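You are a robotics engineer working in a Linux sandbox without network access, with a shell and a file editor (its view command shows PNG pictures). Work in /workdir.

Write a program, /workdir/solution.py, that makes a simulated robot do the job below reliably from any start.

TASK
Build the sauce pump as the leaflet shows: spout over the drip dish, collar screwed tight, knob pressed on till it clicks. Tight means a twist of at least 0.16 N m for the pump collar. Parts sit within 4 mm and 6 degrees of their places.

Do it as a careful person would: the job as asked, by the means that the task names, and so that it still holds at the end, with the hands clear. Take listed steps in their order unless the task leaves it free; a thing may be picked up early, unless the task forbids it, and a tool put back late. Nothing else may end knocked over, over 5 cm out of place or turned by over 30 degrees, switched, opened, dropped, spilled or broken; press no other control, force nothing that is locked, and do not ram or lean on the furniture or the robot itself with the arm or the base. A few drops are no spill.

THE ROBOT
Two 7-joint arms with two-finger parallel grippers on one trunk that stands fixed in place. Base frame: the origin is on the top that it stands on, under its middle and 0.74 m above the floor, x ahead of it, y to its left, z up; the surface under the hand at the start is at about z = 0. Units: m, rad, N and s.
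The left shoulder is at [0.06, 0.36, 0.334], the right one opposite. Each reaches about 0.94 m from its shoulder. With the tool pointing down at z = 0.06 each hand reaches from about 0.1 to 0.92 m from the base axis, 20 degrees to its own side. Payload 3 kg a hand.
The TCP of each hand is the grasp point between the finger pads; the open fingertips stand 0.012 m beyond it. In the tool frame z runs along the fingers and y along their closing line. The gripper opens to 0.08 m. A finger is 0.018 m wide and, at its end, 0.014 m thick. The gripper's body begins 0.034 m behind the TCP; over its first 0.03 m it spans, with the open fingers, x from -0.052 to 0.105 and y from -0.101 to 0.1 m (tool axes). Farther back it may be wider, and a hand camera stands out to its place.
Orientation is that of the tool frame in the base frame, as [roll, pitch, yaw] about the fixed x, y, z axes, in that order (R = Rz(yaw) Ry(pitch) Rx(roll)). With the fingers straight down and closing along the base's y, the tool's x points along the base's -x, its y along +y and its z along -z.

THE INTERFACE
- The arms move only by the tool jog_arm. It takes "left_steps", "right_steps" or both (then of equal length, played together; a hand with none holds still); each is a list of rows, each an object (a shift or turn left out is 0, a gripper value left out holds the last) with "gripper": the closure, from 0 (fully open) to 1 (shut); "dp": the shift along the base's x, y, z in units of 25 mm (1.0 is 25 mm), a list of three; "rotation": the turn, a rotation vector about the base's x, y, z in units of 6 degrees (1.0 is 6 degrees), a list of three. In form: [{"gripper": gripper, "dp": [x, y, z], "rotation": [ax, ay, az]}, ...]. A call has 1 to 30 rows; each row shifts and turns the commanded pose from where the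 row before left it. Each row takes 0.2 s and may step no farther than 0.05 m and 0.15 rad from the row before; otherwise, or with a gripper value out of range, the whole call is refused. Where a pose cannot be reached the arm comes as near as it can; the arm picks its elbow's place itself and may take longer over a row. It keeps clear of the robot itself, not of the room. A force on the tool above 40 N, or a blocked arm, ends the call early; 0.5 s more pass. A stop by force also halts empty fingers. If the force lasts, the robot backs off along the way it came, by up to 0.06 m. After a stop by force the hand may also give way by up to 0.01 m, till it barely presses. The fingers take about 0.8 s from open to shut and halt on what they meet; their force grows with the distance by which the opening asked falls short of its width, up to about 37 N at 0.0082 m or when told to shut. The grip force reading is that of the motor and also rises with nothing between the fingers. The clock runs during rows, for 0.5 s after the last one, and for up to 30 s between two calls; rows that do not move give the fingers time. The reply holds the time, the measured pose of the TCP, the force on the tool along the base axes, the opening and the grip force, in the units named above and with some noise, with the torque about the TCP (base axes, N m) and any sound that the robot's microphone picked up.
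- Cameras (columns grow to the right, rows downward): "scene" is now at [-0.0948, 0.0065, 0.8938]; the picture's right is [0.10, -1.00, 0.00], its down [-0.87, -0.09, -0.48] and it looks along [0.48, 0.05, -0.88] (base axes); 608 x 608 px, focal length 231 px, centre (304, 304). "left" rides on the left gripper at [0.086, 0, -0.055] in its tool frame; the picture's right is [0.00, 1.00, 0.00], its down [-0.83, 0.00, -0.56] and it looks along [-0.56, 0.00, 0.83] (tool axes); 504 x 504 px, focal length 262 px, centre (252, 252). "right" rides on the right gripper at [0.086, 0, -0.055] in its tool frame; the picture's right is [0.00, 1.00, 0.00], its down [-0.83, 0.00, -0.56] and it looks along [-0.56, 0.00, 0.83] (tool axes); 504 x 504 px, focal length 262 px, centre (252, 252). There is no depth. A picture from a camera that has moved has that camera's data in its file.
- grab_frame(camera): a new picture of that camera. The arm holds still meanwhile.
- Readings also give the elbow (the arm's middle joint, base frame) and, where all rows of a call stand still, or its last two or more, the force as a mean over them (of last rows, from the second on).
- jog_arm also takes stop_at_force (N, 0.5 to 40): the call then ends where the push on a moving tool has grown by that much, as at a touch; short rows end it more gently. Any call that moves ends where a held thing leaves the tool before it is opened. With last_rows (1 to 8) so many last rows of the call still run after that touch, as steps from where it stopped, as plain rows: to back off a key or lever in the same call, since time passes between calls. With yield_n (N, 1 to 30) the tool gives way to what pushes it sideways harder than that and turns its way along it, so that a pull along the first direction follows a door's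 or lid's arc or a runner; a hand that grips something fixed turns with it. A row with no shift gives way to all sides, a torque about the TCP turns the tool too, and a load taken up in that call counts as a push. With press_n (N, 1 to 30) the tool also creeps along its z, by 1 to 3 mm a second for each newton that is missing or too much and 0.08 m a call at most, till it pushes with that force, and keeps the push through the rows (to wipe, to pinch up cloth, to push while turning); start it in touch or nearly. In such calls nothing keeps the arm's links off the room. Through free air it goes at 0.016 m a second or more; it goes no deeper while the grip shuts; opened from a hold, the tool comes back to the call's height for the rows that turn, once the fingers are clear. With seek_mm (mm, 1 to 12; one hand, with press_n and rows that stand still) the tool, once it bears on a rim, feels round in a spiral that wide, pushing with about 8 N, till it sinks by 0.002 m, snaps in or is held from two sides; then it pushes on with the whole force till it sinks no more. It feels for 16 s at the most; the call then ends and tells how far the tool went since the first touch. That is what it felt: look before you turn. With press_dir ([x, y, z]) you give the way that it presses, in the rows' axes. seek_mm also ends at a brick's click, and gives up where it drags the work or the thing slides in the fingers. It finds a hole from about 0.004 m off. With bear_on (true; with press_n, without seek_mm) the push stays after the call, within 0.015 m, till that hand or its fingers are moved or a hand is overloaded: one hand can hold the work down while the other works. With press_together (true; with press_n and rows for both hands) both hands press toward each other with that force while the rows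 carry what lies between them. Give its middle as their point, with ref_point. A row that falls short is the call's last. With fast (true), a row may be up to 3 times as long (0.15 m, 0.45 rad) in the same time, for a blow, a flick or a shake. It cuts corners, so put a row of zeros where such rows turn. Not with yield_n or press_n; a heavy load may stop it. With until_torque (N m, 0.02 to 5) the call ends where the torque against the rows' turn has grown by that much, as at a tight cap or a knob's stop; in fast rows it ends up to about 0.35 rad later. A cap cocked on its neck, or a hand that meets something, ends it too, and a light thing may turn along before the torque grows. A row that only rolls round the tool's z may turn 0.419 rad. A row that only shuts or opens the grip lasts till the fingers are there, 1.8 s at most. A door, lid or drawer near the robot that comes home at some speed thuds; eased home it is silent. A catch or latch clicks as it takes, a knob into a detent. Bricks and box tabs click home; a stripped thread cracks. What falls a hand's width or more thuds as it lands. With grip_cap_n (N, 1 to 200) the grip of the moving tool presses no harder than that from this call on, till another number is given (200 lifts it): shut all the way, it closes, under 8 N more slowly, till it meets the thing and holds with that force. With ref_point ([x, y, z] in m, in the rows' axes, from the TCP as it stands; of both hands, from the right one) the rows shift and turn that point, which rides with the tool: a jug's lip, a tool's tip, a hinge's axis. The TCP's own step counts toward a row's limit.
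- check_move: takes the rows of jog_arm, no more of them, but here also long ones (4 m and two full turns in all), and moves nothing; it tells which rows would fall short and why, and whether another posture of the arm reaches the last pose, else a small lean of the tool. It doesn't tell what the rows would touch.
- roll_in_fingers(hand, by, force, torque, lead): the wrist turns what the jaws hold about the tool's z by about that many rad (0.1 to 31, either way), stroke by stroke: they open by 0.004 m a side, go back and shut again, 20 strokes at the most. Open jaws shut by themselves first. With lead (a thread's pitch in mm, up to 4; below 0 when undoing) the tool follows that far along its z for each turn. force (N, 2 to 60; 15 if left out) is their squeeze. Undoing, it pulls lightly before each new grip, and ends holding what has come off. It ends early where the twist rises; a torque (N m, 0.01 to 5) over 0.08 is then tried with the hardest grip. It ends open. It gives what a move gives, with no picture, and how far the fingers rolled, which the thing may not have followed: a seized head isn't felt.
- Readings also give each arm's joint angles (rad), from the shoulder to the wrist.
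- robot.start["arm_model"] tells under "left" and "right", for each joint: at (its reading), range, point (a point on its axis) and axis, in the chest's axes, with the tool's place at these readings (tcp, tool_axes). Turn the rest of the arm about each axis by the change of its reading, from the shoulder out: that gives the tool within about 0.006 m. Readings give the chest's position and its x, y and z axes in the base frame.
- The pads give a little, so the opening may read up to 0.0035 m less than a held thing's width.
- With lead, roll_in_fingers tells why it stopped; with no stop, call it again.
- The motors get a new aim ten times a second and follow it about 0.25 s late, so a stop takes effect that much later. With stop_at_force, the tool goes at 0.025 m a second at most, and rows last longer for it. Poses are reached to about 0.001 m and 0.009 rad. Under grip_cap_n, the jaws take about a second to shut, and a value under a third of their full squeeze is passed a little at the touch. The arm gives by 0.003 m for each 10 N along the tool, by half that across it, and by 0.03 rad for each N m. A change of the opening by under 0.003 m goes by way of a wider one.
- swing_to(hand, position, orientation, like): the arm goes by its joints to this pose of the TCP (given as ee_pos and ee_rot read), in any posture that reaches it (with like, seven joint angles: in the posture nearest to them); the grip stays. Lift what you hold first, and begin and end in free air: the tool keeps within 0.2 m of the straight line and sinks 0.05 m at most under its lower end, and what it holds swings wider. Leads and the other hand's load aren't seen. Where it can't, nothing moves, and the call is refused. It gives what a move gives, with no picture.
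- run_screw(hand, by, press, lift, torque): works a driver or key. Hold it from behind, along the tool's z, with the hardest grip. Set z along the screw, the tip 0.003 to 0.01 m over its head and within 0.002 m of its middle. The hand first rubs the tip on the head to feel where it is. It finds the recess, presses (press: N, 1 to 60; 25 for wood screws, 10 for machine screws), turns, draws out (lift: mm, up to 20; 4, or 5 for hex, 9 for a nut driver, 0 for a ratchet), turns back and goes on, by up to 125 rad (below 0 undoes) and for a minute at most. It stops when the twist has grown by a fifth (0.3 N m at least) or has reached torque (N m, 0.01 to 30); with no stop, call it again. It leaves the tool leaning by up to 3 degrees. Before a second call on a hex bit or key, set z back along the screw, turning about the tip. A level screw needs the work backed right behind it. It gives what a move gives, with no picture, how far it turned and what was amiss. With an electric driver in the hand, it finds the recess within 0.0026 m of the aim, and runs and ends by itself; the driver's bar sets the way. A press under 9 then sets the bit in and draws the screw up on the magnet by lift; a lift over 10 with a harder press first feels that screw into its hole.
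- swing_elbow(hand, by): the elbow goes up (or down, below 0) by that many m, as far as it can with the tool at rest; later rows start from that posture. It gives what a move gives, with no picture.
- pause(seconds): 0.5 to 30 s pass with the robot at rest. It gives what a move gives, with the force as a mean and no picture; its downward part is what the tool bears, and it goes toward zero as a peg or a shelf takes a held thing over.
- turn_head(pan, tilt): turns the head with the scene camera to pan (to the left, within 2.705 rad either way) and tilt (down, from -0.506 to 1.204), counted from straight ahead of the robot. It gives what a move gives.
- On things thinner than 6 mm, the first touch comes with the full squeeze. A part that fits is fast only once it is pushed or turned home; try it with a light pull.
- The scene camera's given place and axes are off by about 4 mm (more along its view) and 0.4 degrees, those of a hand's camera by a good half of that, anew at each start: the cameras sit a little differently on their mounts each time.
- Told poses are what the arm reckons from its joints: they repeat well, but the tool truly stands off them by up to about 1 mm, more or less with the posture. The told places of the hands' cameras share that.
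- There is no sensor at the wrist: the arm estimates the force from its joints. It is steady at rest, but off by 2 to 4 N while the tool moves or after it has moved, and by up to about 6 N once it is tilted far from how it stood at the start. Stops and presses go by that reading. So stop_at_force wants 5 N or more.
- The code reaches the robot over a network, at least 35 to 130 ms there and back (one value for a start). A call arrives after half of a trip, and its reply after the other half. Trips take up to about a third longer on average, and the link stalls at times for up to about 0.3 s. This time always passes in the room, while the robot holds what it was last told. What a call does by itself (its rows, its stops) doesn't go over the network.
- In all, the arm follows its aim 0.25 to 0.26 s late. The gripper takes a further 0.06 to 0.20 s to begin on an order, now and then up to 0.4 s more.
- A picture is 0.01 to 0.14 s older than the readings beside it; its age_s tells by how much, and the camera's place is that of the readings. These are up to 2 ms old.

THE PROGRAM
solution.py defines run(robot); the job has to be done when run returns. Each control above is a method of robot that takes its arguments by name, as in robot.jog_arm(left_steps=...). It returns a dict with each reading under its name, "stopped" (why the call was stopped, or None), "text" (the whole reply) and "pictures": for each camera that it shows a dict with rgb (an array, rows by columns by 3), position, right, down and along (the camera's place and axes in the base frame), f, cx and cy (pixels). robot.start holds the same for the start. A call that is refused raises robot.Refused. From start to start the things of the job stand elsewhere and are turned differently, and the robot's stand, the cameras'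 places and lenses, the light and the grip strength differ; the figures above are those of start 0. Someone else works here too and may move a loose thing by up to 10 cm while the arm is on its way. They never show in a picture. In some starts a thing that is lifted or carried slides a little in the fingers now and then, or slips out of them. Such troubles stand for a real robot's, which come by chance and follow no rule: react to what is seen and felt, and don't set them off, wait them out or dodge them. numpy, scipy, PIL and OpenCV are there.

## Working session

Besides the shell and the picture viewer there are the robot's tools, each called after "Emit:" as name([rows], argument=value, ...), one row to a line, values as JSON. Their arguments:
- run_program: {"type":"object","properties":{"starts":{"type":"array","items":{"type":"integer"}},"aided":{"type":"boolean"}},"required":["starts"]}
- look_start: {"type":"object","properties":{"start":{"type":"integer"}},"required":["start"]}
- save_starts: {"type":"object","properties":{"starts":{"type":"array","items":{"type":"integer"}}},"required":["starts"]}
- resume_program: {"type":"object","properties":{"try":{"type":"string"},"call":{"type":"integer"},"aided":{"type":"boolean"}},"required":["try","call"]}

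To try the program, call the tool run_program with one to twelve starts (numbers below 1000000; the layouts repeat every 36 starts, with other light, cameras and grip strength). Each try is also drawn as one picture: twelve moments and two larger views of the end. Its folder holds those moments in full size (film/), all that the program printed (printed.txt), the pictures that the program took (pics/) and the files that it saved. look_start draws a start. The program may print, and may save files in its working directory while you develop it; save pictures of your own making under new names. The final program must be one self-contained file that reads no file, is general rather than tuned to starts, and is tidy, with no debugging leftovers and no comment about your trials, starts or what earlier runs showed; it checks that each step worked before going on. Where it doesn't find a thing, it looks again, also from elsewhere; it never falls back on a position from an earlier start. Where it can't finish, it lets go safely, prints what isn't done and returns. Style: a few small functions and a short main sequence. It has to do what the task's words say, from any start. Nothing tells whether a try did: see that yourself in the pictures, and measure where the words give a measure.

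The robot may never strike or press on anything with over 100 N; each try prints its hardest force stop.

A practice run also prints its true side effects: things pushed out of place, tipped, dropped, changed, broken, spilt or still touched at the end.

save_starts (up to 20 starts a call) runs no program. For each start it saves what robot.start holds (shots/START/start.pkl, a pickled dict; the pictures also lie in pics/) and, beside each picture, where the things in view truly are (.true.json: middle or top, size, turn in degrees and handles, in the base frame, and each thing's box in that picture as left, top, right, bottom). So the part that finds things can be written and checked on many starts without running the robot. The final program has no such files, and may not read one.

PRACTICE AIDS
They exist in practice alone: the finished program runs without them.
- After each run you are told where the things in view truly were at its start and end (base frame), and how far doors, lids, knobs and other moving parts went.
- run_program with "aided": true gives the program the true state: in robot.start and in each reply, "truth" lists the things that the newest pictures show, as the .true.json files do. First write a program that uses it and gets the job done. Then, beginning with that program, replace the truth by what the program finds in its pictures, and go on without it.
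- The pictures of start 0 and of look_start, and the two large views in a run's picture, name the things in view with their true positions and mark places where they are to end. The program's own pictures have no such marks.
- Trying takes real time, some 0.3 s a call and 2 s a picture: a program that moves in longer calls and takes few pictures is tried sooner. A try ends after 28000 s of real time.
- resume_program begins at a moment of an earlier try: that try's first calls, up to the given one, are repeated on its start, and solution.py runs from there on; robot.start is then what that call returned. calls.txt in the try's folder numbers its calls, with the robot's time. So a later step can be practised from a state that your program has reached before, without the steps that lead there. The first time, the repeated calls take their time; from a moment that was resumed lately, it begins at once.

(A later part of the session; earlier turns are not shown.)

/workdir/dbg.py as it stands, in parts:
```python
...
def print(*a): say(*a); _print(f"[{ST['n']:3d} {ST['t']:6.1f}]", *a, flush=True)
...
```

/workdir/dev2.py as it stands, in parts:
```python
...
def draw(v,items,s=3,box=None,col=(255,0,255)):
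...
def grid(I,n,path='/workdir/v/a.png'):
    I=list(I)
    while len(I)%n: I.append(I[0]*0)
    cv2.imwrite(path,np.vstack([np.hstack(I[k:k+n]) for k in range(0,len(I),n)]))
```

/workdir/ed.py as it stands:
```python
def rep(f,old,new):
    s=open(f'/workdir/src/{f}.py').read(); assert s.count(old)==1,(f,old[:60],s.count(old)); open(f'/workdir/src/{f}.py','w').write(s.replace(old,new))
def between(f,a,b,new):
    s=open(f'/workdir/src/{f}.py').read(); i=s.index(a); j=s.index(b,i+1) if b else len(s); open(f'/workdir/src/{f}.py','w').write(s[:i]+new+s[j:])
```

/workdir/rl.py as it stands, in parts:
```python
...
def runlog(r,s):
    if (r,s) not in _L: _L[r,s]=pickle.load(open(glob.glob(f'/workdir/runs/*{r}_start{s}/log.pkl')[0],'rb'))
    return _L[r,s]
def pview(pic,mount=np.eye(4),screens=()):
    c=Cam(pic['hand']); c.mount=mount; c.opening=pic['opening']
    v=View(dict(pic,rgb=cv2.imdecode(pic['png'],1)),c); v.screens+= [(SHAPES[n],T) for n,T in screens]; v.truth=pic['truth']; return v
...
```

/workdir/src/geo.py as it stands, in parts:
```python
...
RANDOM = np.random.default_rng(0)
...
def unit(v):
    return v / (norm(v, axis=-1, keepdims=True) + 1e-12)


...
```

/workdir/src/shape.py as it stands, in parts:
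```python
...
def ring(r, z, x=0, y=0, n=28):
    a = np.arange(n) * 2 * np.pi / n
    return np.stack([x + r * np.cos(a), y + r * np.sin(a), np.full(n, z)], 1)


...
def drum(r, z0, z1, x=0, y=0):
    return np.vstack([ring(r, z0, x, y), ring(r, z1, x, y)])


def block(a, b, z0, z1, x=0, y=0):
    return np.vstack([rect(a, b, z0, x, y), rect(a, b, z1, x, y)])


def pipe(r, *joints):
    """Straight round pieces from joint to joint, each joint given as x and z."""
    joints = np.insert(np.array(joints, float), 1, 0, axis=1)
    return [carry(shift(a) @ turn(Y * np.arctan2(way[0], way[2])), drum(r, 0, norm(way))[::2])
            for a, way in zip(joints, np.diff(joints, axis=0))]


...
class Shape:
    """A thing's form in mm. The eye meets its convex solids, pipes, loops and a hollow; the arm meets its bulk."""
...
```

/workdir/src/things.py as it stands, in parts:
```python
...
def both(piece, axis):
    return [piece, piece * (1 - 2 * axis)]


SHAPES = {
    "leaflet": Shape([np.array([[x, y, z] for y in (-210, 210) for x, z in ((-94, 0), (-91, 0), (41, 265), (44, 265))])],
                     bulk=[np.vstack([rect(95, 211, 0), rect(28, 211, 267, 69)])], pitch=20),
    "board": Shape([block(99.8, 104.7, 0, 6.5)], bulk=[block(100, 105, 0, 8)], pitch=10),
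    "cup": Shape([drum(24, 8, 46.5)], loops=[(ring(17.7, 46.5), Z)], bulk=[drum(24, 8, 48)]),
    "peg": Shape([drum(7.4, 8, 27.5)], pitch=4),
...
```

View /workdir/v/a.png

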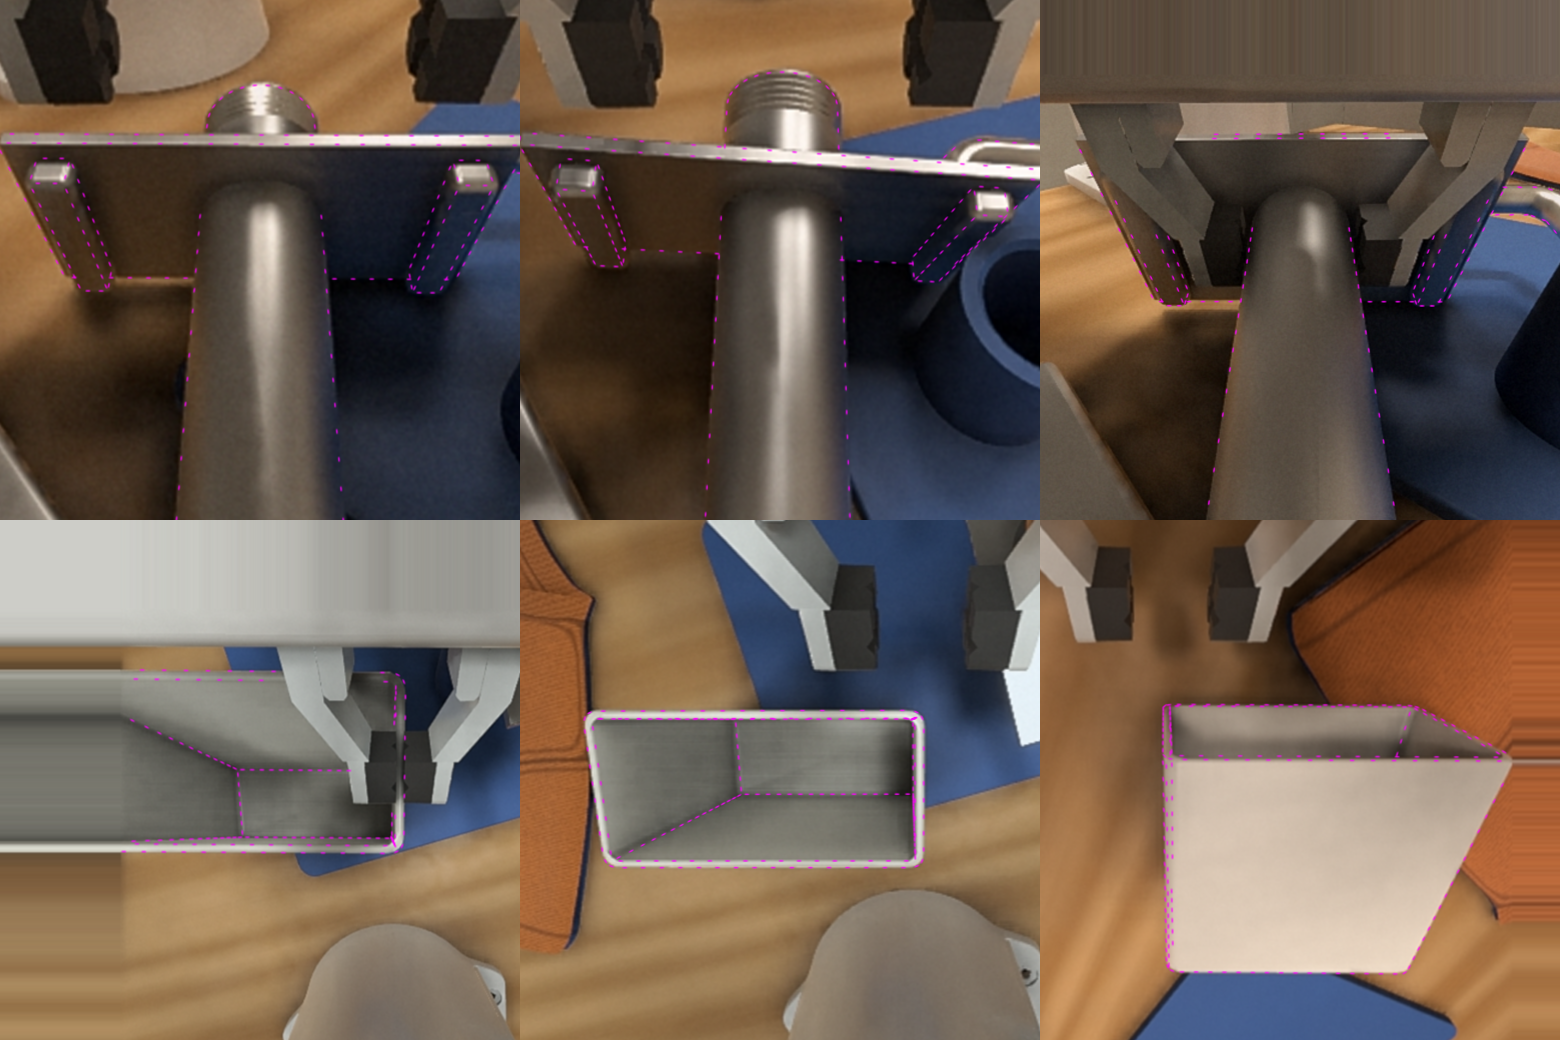

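```bash
cd /workdir && cat > p8.py <<'E'
exec(open('ed.py').read())
between('things','    "body": Shape(','    "ball": Shape(','''    "body": Shape([drum(16.7, 0, 139.5), block(61.9, 29, 103, 106)], loops=[(ring(14.4, 139.5), Z)],
                  pipes=pipe(4.8, (52, 106), (52, 122), (58, 128), (92, 128), (98, 122), (98, 110)) + both(block(4, 23, 95, 103, 50), X)),
''')
E
python3 p8.py; cat > t28.py <<'E'
exec(open('rl.py').read().split("if __name__")[0])
sh=SHAPES['body']; H=ConvexHull(sh.corners); com=np.array([.006,0,.085])
# settle from random attitudes by minimising the height of the middle of mass
from collections import Counter
C=Counter()
for n in unit(RANDOM.normal(size=(400,3))):
    for s in np.geomspace(.03,.002,300):
        t=unit(n+RANDOM.normal(0,s,(20,3))); t=np.vstack([n,t]); h=(t@com)-(t@sh.corners.T).min(1); n=t[h.argmin()]
    C[tuple(np.round(n*10)/10+0),round(h.min()*1000)]+=1
for k,v in C.most_common(14): print(k,v)
LOG,pics,_=runlog('034',127); I=[]
for p in [p for p in pics if 560<p['call']<590][:8]:
    v=pview(p); t=p['truth'].get('body'); 
    if t: I.append(draw(v,[],2,(t['centre'],400)).astype(np.uint8)); print(p['call'],t['centre'],t['tilt'],t['yaw'])
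LOG,pics,_=runlog('034',119)
for p in [p for p in pics if 170<p['call']<220]:
    v=pview(p); t=p['truth'].get('jar'); 
    if t and p['hand']=='left': I.append(draw(v,[],2,(t['centre'],400)).astype(np.uint8)); print(p['call'],t['centre'],t['tilt'],t['yaw'])
grid(I[:12],4)
E
rm -f v/a.png; python3 t28.py
```

```text
((np.float64(0.0), np.float64(-1.0), np.float64(0.1)), 27) 173
((np.float64(0.0), np.float64(1.0), np.float64(0.1)), 27) 170
((np.float64(0.9), np.float64(0.0), np.float64(0.4)), 55) 25
((np.float64(0.0), np.float64(0.0), np.float64(-1.0)), 55) 20
((np.float64(0.6), np.float64(0.0), np.float64(-0.8)), 57) 10
((np.float64(0.0), np.float64(0.0), np.float64(1.0)), 85) 2
564 [0.328, 0.156, 0.204] 2 -101.0
567 [0.328, 0.156, 0.204] 2 -101.0
569 [0.328, 0.156, 0.204] 2 -101.0
572 [0.328, 0.156, 0.204] 2 -101.0
577 [0.328, 0.156, 0.204] 2 -101.0
580 [0.328, 0.156, 0.204] 2 -101.0
582 [0.328, 0.156, 0.204] 2 -101.0
584 [0.328, 0.156, 0.204] 2 -101.0
176 [0.217, 0.67, 0.062] 4 111.0
179 [0.217, 0.67, 0.062] 4 111.0
181 [0.217, 0.67, 0.062] 4 111.0
184 [0.217, 0.67, 0.062] 4 111.0
198 [0.217, 0.67, 0.062] 4 111.0
201 [0.217, 0.67, 0.062] 4 111.0
204 [0.217, 0.67, 0.062] 4 111.0
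207 [0.217, 0.67, 0.062] 4 111.0
```

View /workdir/v/a.png

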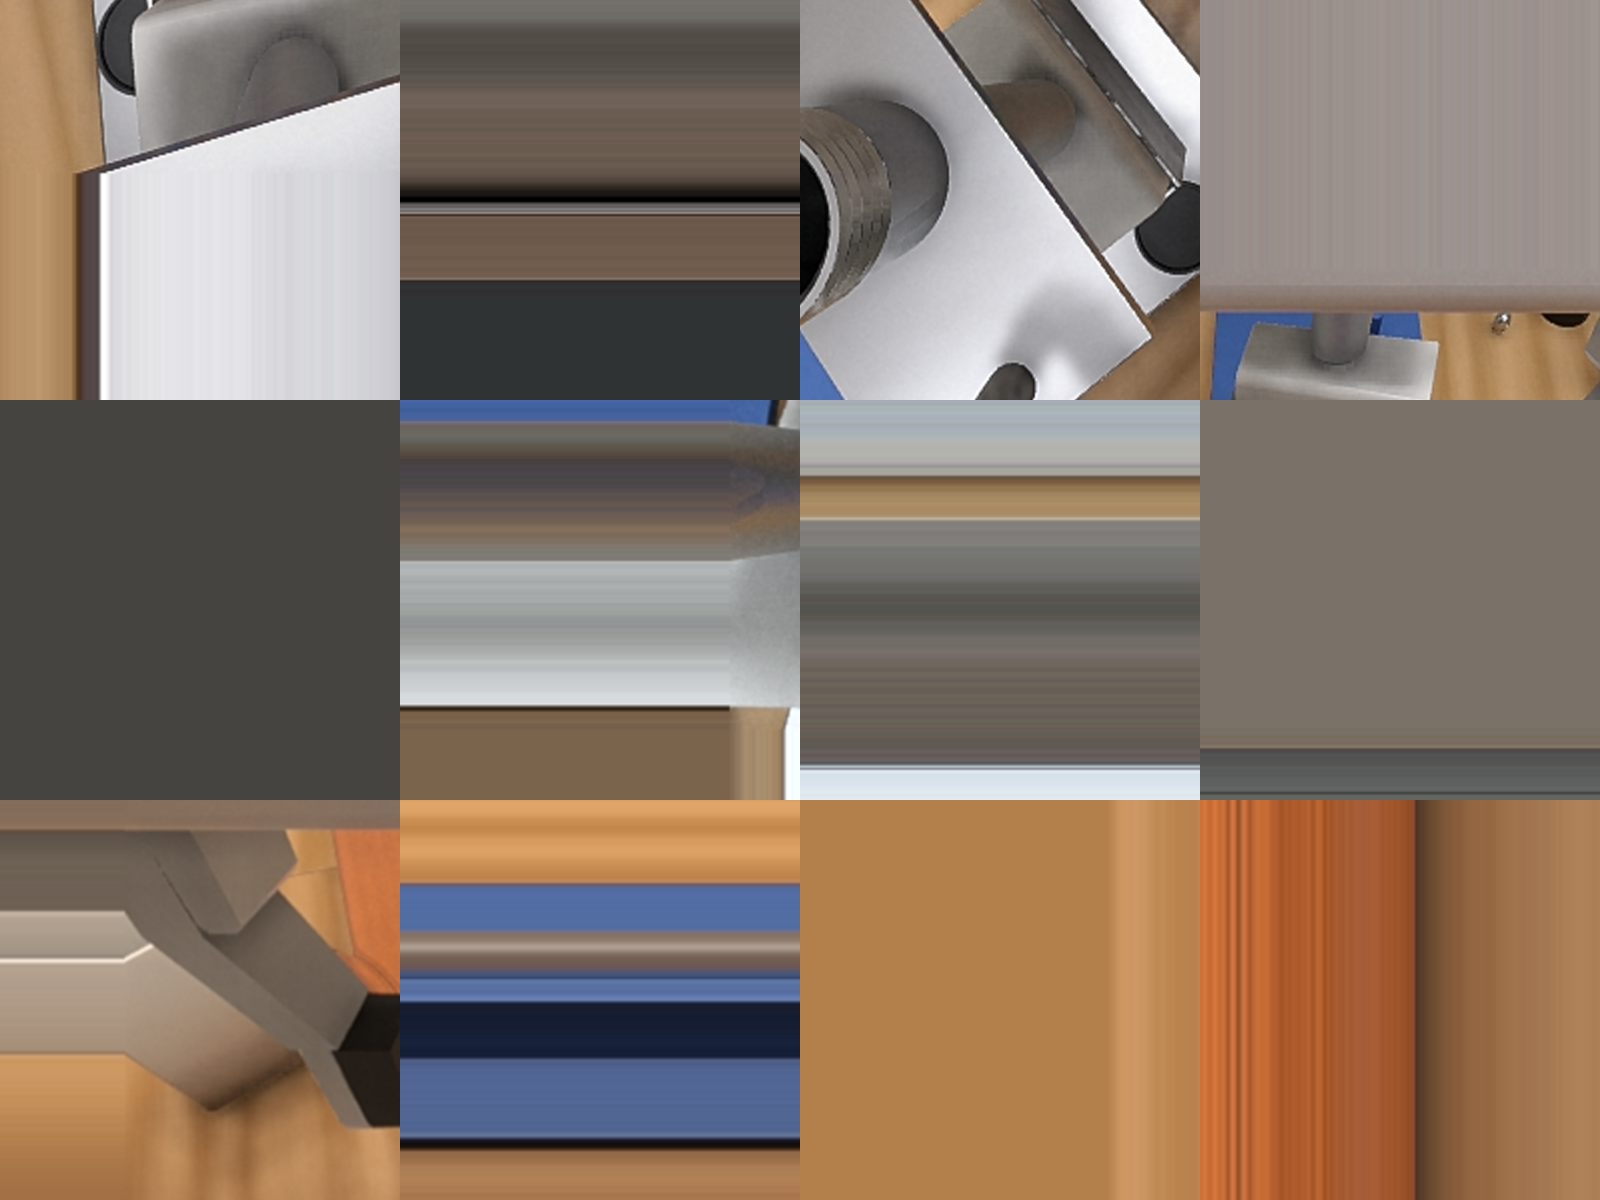

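```bash
cd /workdir && wc -l src/*.py && cat src/geo.py src/shape.py src/things.py
```

```text
  107 src/arm.py
  144 src/bench.py
  251 src/find.py
   79 src/geo.py
  414 src/job.py
   37 src/kin0.py
  165 src/plan.py
  147 src/see.py
  140 src/shape.py
   56 src/things.py
 1540 total
from collections import Counter, namedtuple
from contextlib import suppress
from copy import copy
from functools import lru_cache
from itertools import accumulate

import cv2
import numpy as np
from numpy.linalg import inv, norm
from scipy.sparse.csgraph import dijkstra
from scipy.spatial import ConvexHull, cKDTree
from scipy.spatial.transform import Rotation

X, Y, Z = np.eye(3)
RANDOM = np.random.default_rng(0)


class Trouble(Exception):
    """A step did not go as it should."""


# ---------------------------------------------------------------- poses

def unit(v):
    return v / (norm(v, axis=-1, keepdims=True) + 1e-12)


def shift(at):
    """4x4 pose, or a stack of them, that only shifts."""
    T = np.tile(np.eye(4), np.shape(at)[:-1] + (1, 1))
    T[..., :3, 3] = at
    return T


def turn(vector):
    """4x4 pose, or a stack of them, that only turns by a rotation vector."""
    T = shift(0 * np.asarray(vector))
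    T[..., :3, :3] = Rotation.from_rotvec(np.reshape(vector, (-1, 3))).as_matrix().reshape(T.shape[:-2] + (3, 3))
    return T


def spin(axis, degrees):
    return turn(np.radians(degrees)[..., None] * axis)


def frame(at, axes):
    """Pose from an origin and three nearly square axes."""
    return shift(at) @ turn(Rotation.from_matrix(np.transpose(axes)).as_rotvec())


def carry(T, points):
    """Rows of points moved by one pose, or by each of a stack of poses."""
    return points @ np.swapaxes(T[..., :3, :3], -1, -2) + T[..., None, :3, 3]


def spot(T, point):
    """One point moved by a pose, or by each of a stack of poses."""
    return T[..., :3, :3] @ point + T[..., :3, 3]


def gap(A, B):
    """Shift and rotation vector, in base axes, that lead from pose A to pose B."""
    R = B[..., :3, :3] @ np.swapaxes(A[..., :3, :3], -1, -2)
    vector = Rotation.from_matrix(R.reshape(-1, 3, 3)).as_rotvec().reshape(R.shape[:-1])
    return np.concatenate([B[..., :3, 3] - A[..., :3, 3], vector], -1)


def heading(T):
    """Turn of a pose's x axis about the upright, in degrees."""
    return np.degrees(np.arctan2(T[1, 0], T[0, 0]))


def nudged(T, step, about=0 * X):
    """Pose T after a shift and a turn in base axes, the turn about one of its own points."""
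    hub = spot(T, about)
    return shift(hub + step[..., :3]) @ turn(step[..., 3:]) @ shift(-hub) @ T


DOWN = spin(Y, 180)


# ---------------------------------------------------------------- shapes

def ring(r, z, x=0, y=0, n=28):
    a = np.arange(n) * 2 * np.pi / n
    return np.stack([x + r * np.cos(a), y + r * np.sin(a), np.full(n, z)], 1)


def rect(a, b, z, x=0, y=0):
    return np.array([[x + a, y + b, z], [x - a, y + b, z], [x - a, y - b, z], [x + a, y - b, z]], float)


def rounded(a, b, z, r):
    return np.vstack([ring(r, z, x, y, 8) for x, y, _ in rect(a - r, b - r, 0)])


def drum(r, z0, z1, x=0, y=0):
    return np.vstack([ring(r, z0, x, y), ring(r, z1, x, y)])


def block(a, b, z0, z1, x=0, y=0):
    return np.vstack([rect(a, b, z0, x, y), rect(a, b, z1, x, y)])


def pipe(r, *joints):
    """Straight round pieces from joint to joint, each joint given as x and z."""
    joints = np.insert(np.array(joints, float), 1, 0, axis=1)
    return [carry(shift(a) @ turn(Y * np.arctan2(way[0], way[2])), drum(r, 0, norm(way))[::2])
            for a, way in zip(joints, np.diff(joints, axis=0))]


def edge_samples(a, b, face, other, sharp, pitch):
    """Rows of point, direction, both face normals, sharpness and length along one edge."""
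    length = norm(b - a)
    n = int(length / pitch) + 1
    return [[*(a + (b - a) * (i + .5) / n), *((b - a) / length), *face, *other, sharp, length / n] for i in range(n)]


def hull_edges(hull, pitch):
    rows = []
    for f, k in np.argwhere(hull.neighbors > np.arange(len(hull.neighbors))[:, None]):
        face, other = hull.equations[[f, hull.neighbors[f, k]], :3]
        if face @ other < .9999:
            rows += edge_samples(*hull.points[np.delete(hull.simplices[f], k)], face, other, face @ other < .75, pitch)
    return rows


def hull_planes(hull):
    return np.unique(np.float32(hull.equations.round(6)), axis=0)


class Shape:
    """A thing's form in mm. The eye meets its convex solids, pipes, loops and a hollow; the arm meets its bulk."""

    def __init__(self, solids=(), pipes=(), loops=(), hollow=(), bulk=None, pitch=6):
        solids, pipes = ([ConvexHull(piece / 1000) for piece in group] for group in (solids, pipes))
        bulk = [ConvexHull(piece / 1000) for piece in bulk] if bulk else solids + pipes
        pitch /= 1000
        self.planes = [hull_planes(h) for h in bulk]
        self.opaque = self.planes if hollow else [hull_planes(h) for h in solids]
        self.pieces, self.corners = [h.points for h in {*solids, *pipes, *bulk}], np.vstack([h.points for h in bulk])
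        self.half = np.ptp(self.corners, axis=0) / 2
        self.middle = self.corners.min(0) + self.half
        self.radius = norm(self.corners - self.middle, axis=1).max()
        skin = np.vstack([self.corners] + [np.array(hull_edges(h, pitch))[:, :3] for h in bulk])
        self.skin = np.float32(skin[np.unique(skin // pitch, axis=0, return_index=True)[1]])
        rows = [row for h in solids for row in hull_edges(h, pitch)]
        rows += [row for h in pipes for row in hull_edges(h, pitch) if not row[12]]
        for a, b in zip(*hollow):
            rows += edge_samples(a / 1000, b / 1000, Z, Z, True, pitch)
        for points, face in [*loops, *((points, Z) for points in hollow)]:
            for a, b in zip(points / 1000, np.roll(points, 1, 0) / 1000):
                rows += edge_samples(a, b, face, face, True, pitch)
        self.edges = np.array(rows)

    def distance(self, points, enough=.03):
        """Lower bound of each point's distance from the bulk; negative inside."""
        rows = np.ascontiguousarray(points.reshape(-1, 3).T, np.float32)
        out = (np.abs(rows - np.float32(self.middle[:, None])) - np.float32(self.half[:, None])).max(0)
        near = rows[:, out < enough]
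        out[out < enough] = np.min([(p[:, :3] @ near + p[:, 3:]).max(0) for p in self.planes], 0)
        return out.reshape(points.shape[:-1])

    def room(self, poses, other, T):
        """Distance from this shape, at each of the poses, to another shape at pose T."""
        local = np.float32(inv(T) @ poses).reshape(-1, 4, 4)
        out = other.distance(spot(local, self.middle), self.radius + .03) - self.radius
        near = np.flatnonzero(out < .03)
        for part in (near[i:i + 40] for i in range(0, len(near), 40)):
            out[part] = np.minimum(other.distance(carry(local[part], self.skin)).min(-1),
                                   self.distance(carry(inv(local[part]), other.skin)).min(-1))
        return out.reshape(poses.shape[:-2])

    def lowest(self, T):
        return (T[..., 2, :3] @ self.corners.T).min(-1) + T[..., 2, 3]

    def hides(self, points, eye):
        """Which points have a solid between them and the eye."""
        hidden = np.zeros(len(points), bool)
        for p in self.opaque:
            near, far = points @ p[:, :3].T + p[:, 3] + .0004, p[:, :3] @ eye + p[:, 3] + .0004
            cut = near / (near - far + 1e-12)
            enter = np.where(near > 0, np.where(far < 0, cut, 2), 0).max(1)
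            leave = np.where((near <= 0) & (far > 0), cut, 1).min(1)
            hidden |= enter < leave
        return hidden

    def outline(self, eye):
        """Visible edge points seen from the eye, with each edge's direction and length."""
        e = self.edges
        ray = unit(eye - e[:, :3])
        front, back = (ray * e[:, 6:9]).sum(1) >= 0, (ray * e[:, 9:12]).sum(1) >= 0
        keep = np.flatnonzero(np.where(e[:, 12] > 0, front | back, front != back))
        keep = keep[~self.hides(e[keep, :3], eye)]
        e, ray = e[keep], ray[keep]
        along = np.where(e[:, 12:13] > 0, e[:, 3:6], unit(np.cross(ray, e[:, 6:9] + e[:, 9:12])))
        return e[:, :3], along, e[:, 13] * norm(np.cross(e[:, 3:6], ray), axis=1)


@lru_cache(None)
def gripper(opening, seen=False):
    """The hand in its tool frame with the fingers that many mm apart, or as much of it as its camera sees."""
    w = opening / 2
    fingers = [piece * [1, side, 1] for side in (1, -1) for piece in (
        block(9, 7, -7, 12, 0, w + 7), np.vstack([rect(9.5, 5, -4, 0, w + 9), block(10.5, 8, -35, -22, 0, w + 19)]))]
    if seen:
        return Shape([piece * [1.12, 1, 1] + Z for piece in fingers] + [block(24, 103, -112, -33)], pitch=99)
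    camera = np.vstack([block(5, 8, -97, -87, 30), block(19, 16, -82, -47, 95)])
    return Shape(fingers + [block(21, 103, -112, -34), block(12, 17, -81, -43, -40), camera,
                            block(57, 92, -158, -112, -12), drum(46, -200, -112)[::2]], pitch=8)


PAD = np.array([[-9, 48.7, -4.7], [-9, 40.5, -4.5], [-9, 40.5, 1.2], [0, 37, 6.8],
                [9, 38.7, 9.9], [9, 49.5, 10.2], [9, 49.6, -3.9]])
PADS = Shape(loops=[(PAD * [1, side, 1], X) for side in (1, -1)], bulk=[block(9, 50, -6, 12)], pitch=1.5)  # fully open
TRUNK = Shape([drum(50, 0, 60), block(85, 28, 50, 112, -5), np.vstack([ring(20, 110), ring(50, 900, -40)])[::2]]
              + [piece for y in (360, -360) for piece in (
                  drum(60, 0, 280, 60, y), np.vstack([ring(72, 0, 60, y), rect(85, 97, 0, -10, y), ring(60, 140, 60, y),
                                                      rect(70, 55, 140, -10, y)]))], pitch=25)


# ---------------------------------------------------------------- the things of the job

def both(piece, axis):
    return [piece, piece * (1 - 2 * axis)]


SHAPES = {
    "leaflet": Shape([np.array([[x, y, z] for y in (-210, 210) for x, z in ((-94, 0), (-91, 0), (41, 265), (44, 265))])],
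                     bulk=[np.vstack([rect(95, 211, 0), rect(28, 211, 267, 69)])], pitch=20),
    "board": Shape([block(99.8, 104.7, 0, 6.5)], bulk=[block(100, 105, 0, 8)], pitch=10),
    "cup": Shape([drum(24, 8, 46.5)], loops=[(ring(17.7, 46.5), Z)], bulk=[drum(24, 8, 48)]),
    "peg": Shape([drum(7.4, 8, 27.5)], pitch=4),
    "press": Shape([block(49.2, 119, 0, 17.5), *both(drum(5, 17.5, 102, 0, 100)[::2], Y)],
                   bulk=[block(50, 120, 0, 24), *both(drum(7, 20, 102, 0, 100)[::2], Y)], pitch=10),
    "stand": Shape([block(98.3, 68.4, 0, 13, 29), block(63.2, 32.3, 13, 98.1)],
                   loops=[(rect(61.5, 30.5, 98.1), Z), (ring(28, 17, 97.5), Z)],
                   bulk=[block(100, 70, 0, 15, 29), drum(29, 13, 18, 97.5)[::2], block(64, 33, 13, 100)], pitch=8),
    "jar": Shape([np.vstack([rounded(57.7, 26.4, .3, 4), rounded(59.8, 28.9, 114.7, 4)])],
                 hollow=[rect(54.5, 23.5, 3), rect(56.7, 26.2, 114.8)],
                 bulk=[*both(np.vstack([rect(55, 1.5, 0, 0, 25), rect(57, 1.4, 115, 0, 27.6)]), Y), block(55, 24, 0, 3),
                       *both(np.vstack([rect(1.5, 24, 0, 56), rect(1.5, 26.5, 115, 58.3)]), X)], pitch=7),
    "body": Shape([drum(16.7, 0, 139.5), block(61.9, 29, 103, 106)], loops=[(ring(14.4, 139.5), Z)],
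                  pipes=pipe(4.8, (52, 106), (52, 122), (58, 128), (92, 128), (98, 122), (98, 110)) + both(block(4, 23, 95, 103, 50), X)),
    "ball": Shape([np.vstack([ring(8 * np.cos(a), 8 + 8 * np.sin(a), n=16) for a in np.linspace(-1.4, 1.4, 9)])]),
    "spring": Shape([drum(12.8, 0, 75)], pitch=4),
    "plunger": Shape([drum(14.2, 0, 14.5), drum(5.6, 14.5, 91), drum(3.5, 91, 103.5)], pitch=4),
    "collar": Shape([drum(23.1, 0, 17.5)], loops=[(ring(6.9, 17.5), Z), (ring(18, 0), -Z)]),
    "knob": Shape([drum(11, 0, 13), np.vstack([ring(11, 13), drum(19, 15.4, 24.2), ring(10, 28.4), ring(3, 29)])],
                  loops=[(ring(5, 0), -Z)]),
}
SHAPES["second board"] = SHAPES["board"]
SHAPES["unseen"] = Shape([block(350, 700, 0, 150, 400), np.vstack([rect(160, 450, 0, 540), rect(110, 450, 275, 590)])], pitch=50)
WIRE = np.array([(11.8 * np.cos(2 * np.pi * t), 11.8 * np.sin(2 * np.pi * t), np.interp(t, [0, 1, 11, 12], [1.2, 3.6, 71.4, 73.8]))
                 for t in np.linspace(0, 12, 241)]) / 1000  # the middle line of the spring's wire
PARTS = ("jar", "body", "ball", "spring", "plunger", "collar", "knob")
FIXTURES = ("leaflet", "board", "second board", "press", "stand")
BENEATH = ("board", "second board", "cup", "peg")
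ALL, HALF, ONE = np.arange(0, 360, 8), np.arange(0, 180, 8), np.zeros(1)
LOOKS = {  # colour, a point of that colour in mm, least score, and the ways it rests: tilt about its x, turns on the table
    "leaflet": ("plain", (-60, 0, 66), .4, [(0, np.arange(-36, 37, 4))]),
    "board": ("blue", (0, 0, 8), .3, [(0, HALF)]),
    "second board": ("blue", (0, 0, 8), .3, [(0, HALF)]),
    "press": ("green", (0, 0, 15), .3, [(0, HALF)]),
    "stand": ("plain", (0, 0, 70), .4, [(0, ALL)]),
    "jar": ("plain", (0, 0, 60), .36, [(0, HALF), (91, ALL)]),
    "body": ("plain", (0, 0, 100), .33, [(0, ALL), (83, ALL), (-83, ALL)]),
    "cup": ("blue", (0, 22, 46), .4, [(0, ONE)]),
    "knob": ("green", (0, 0, 18), .3, [(0, ONE), (180, ONE), (62, ALL[::3]), (90, ALL[::3])]),
    "collar": ("plain", (0, 0, 9), .36, [(0, ONE), (180, ONE), (90, ALL[::2])]),
    "plunger": ("plain", (0, 0, 8), .26, [(0, ONE), (96, ALL), (25, ALL[::3]), (55, ALL[::2])]),
    "spring": ("striped", (0, 0, 37), .17, [(0, ONE), (90, HALF), (25, ALL[::3]), (55, ALL[::2])]),
    "ball": ("plain", (0, 0, 8), .09, [(0, ONE)]),
    "peg": ("blue", (0, 0, 27), .42, [(0, ONE)]),
}
```

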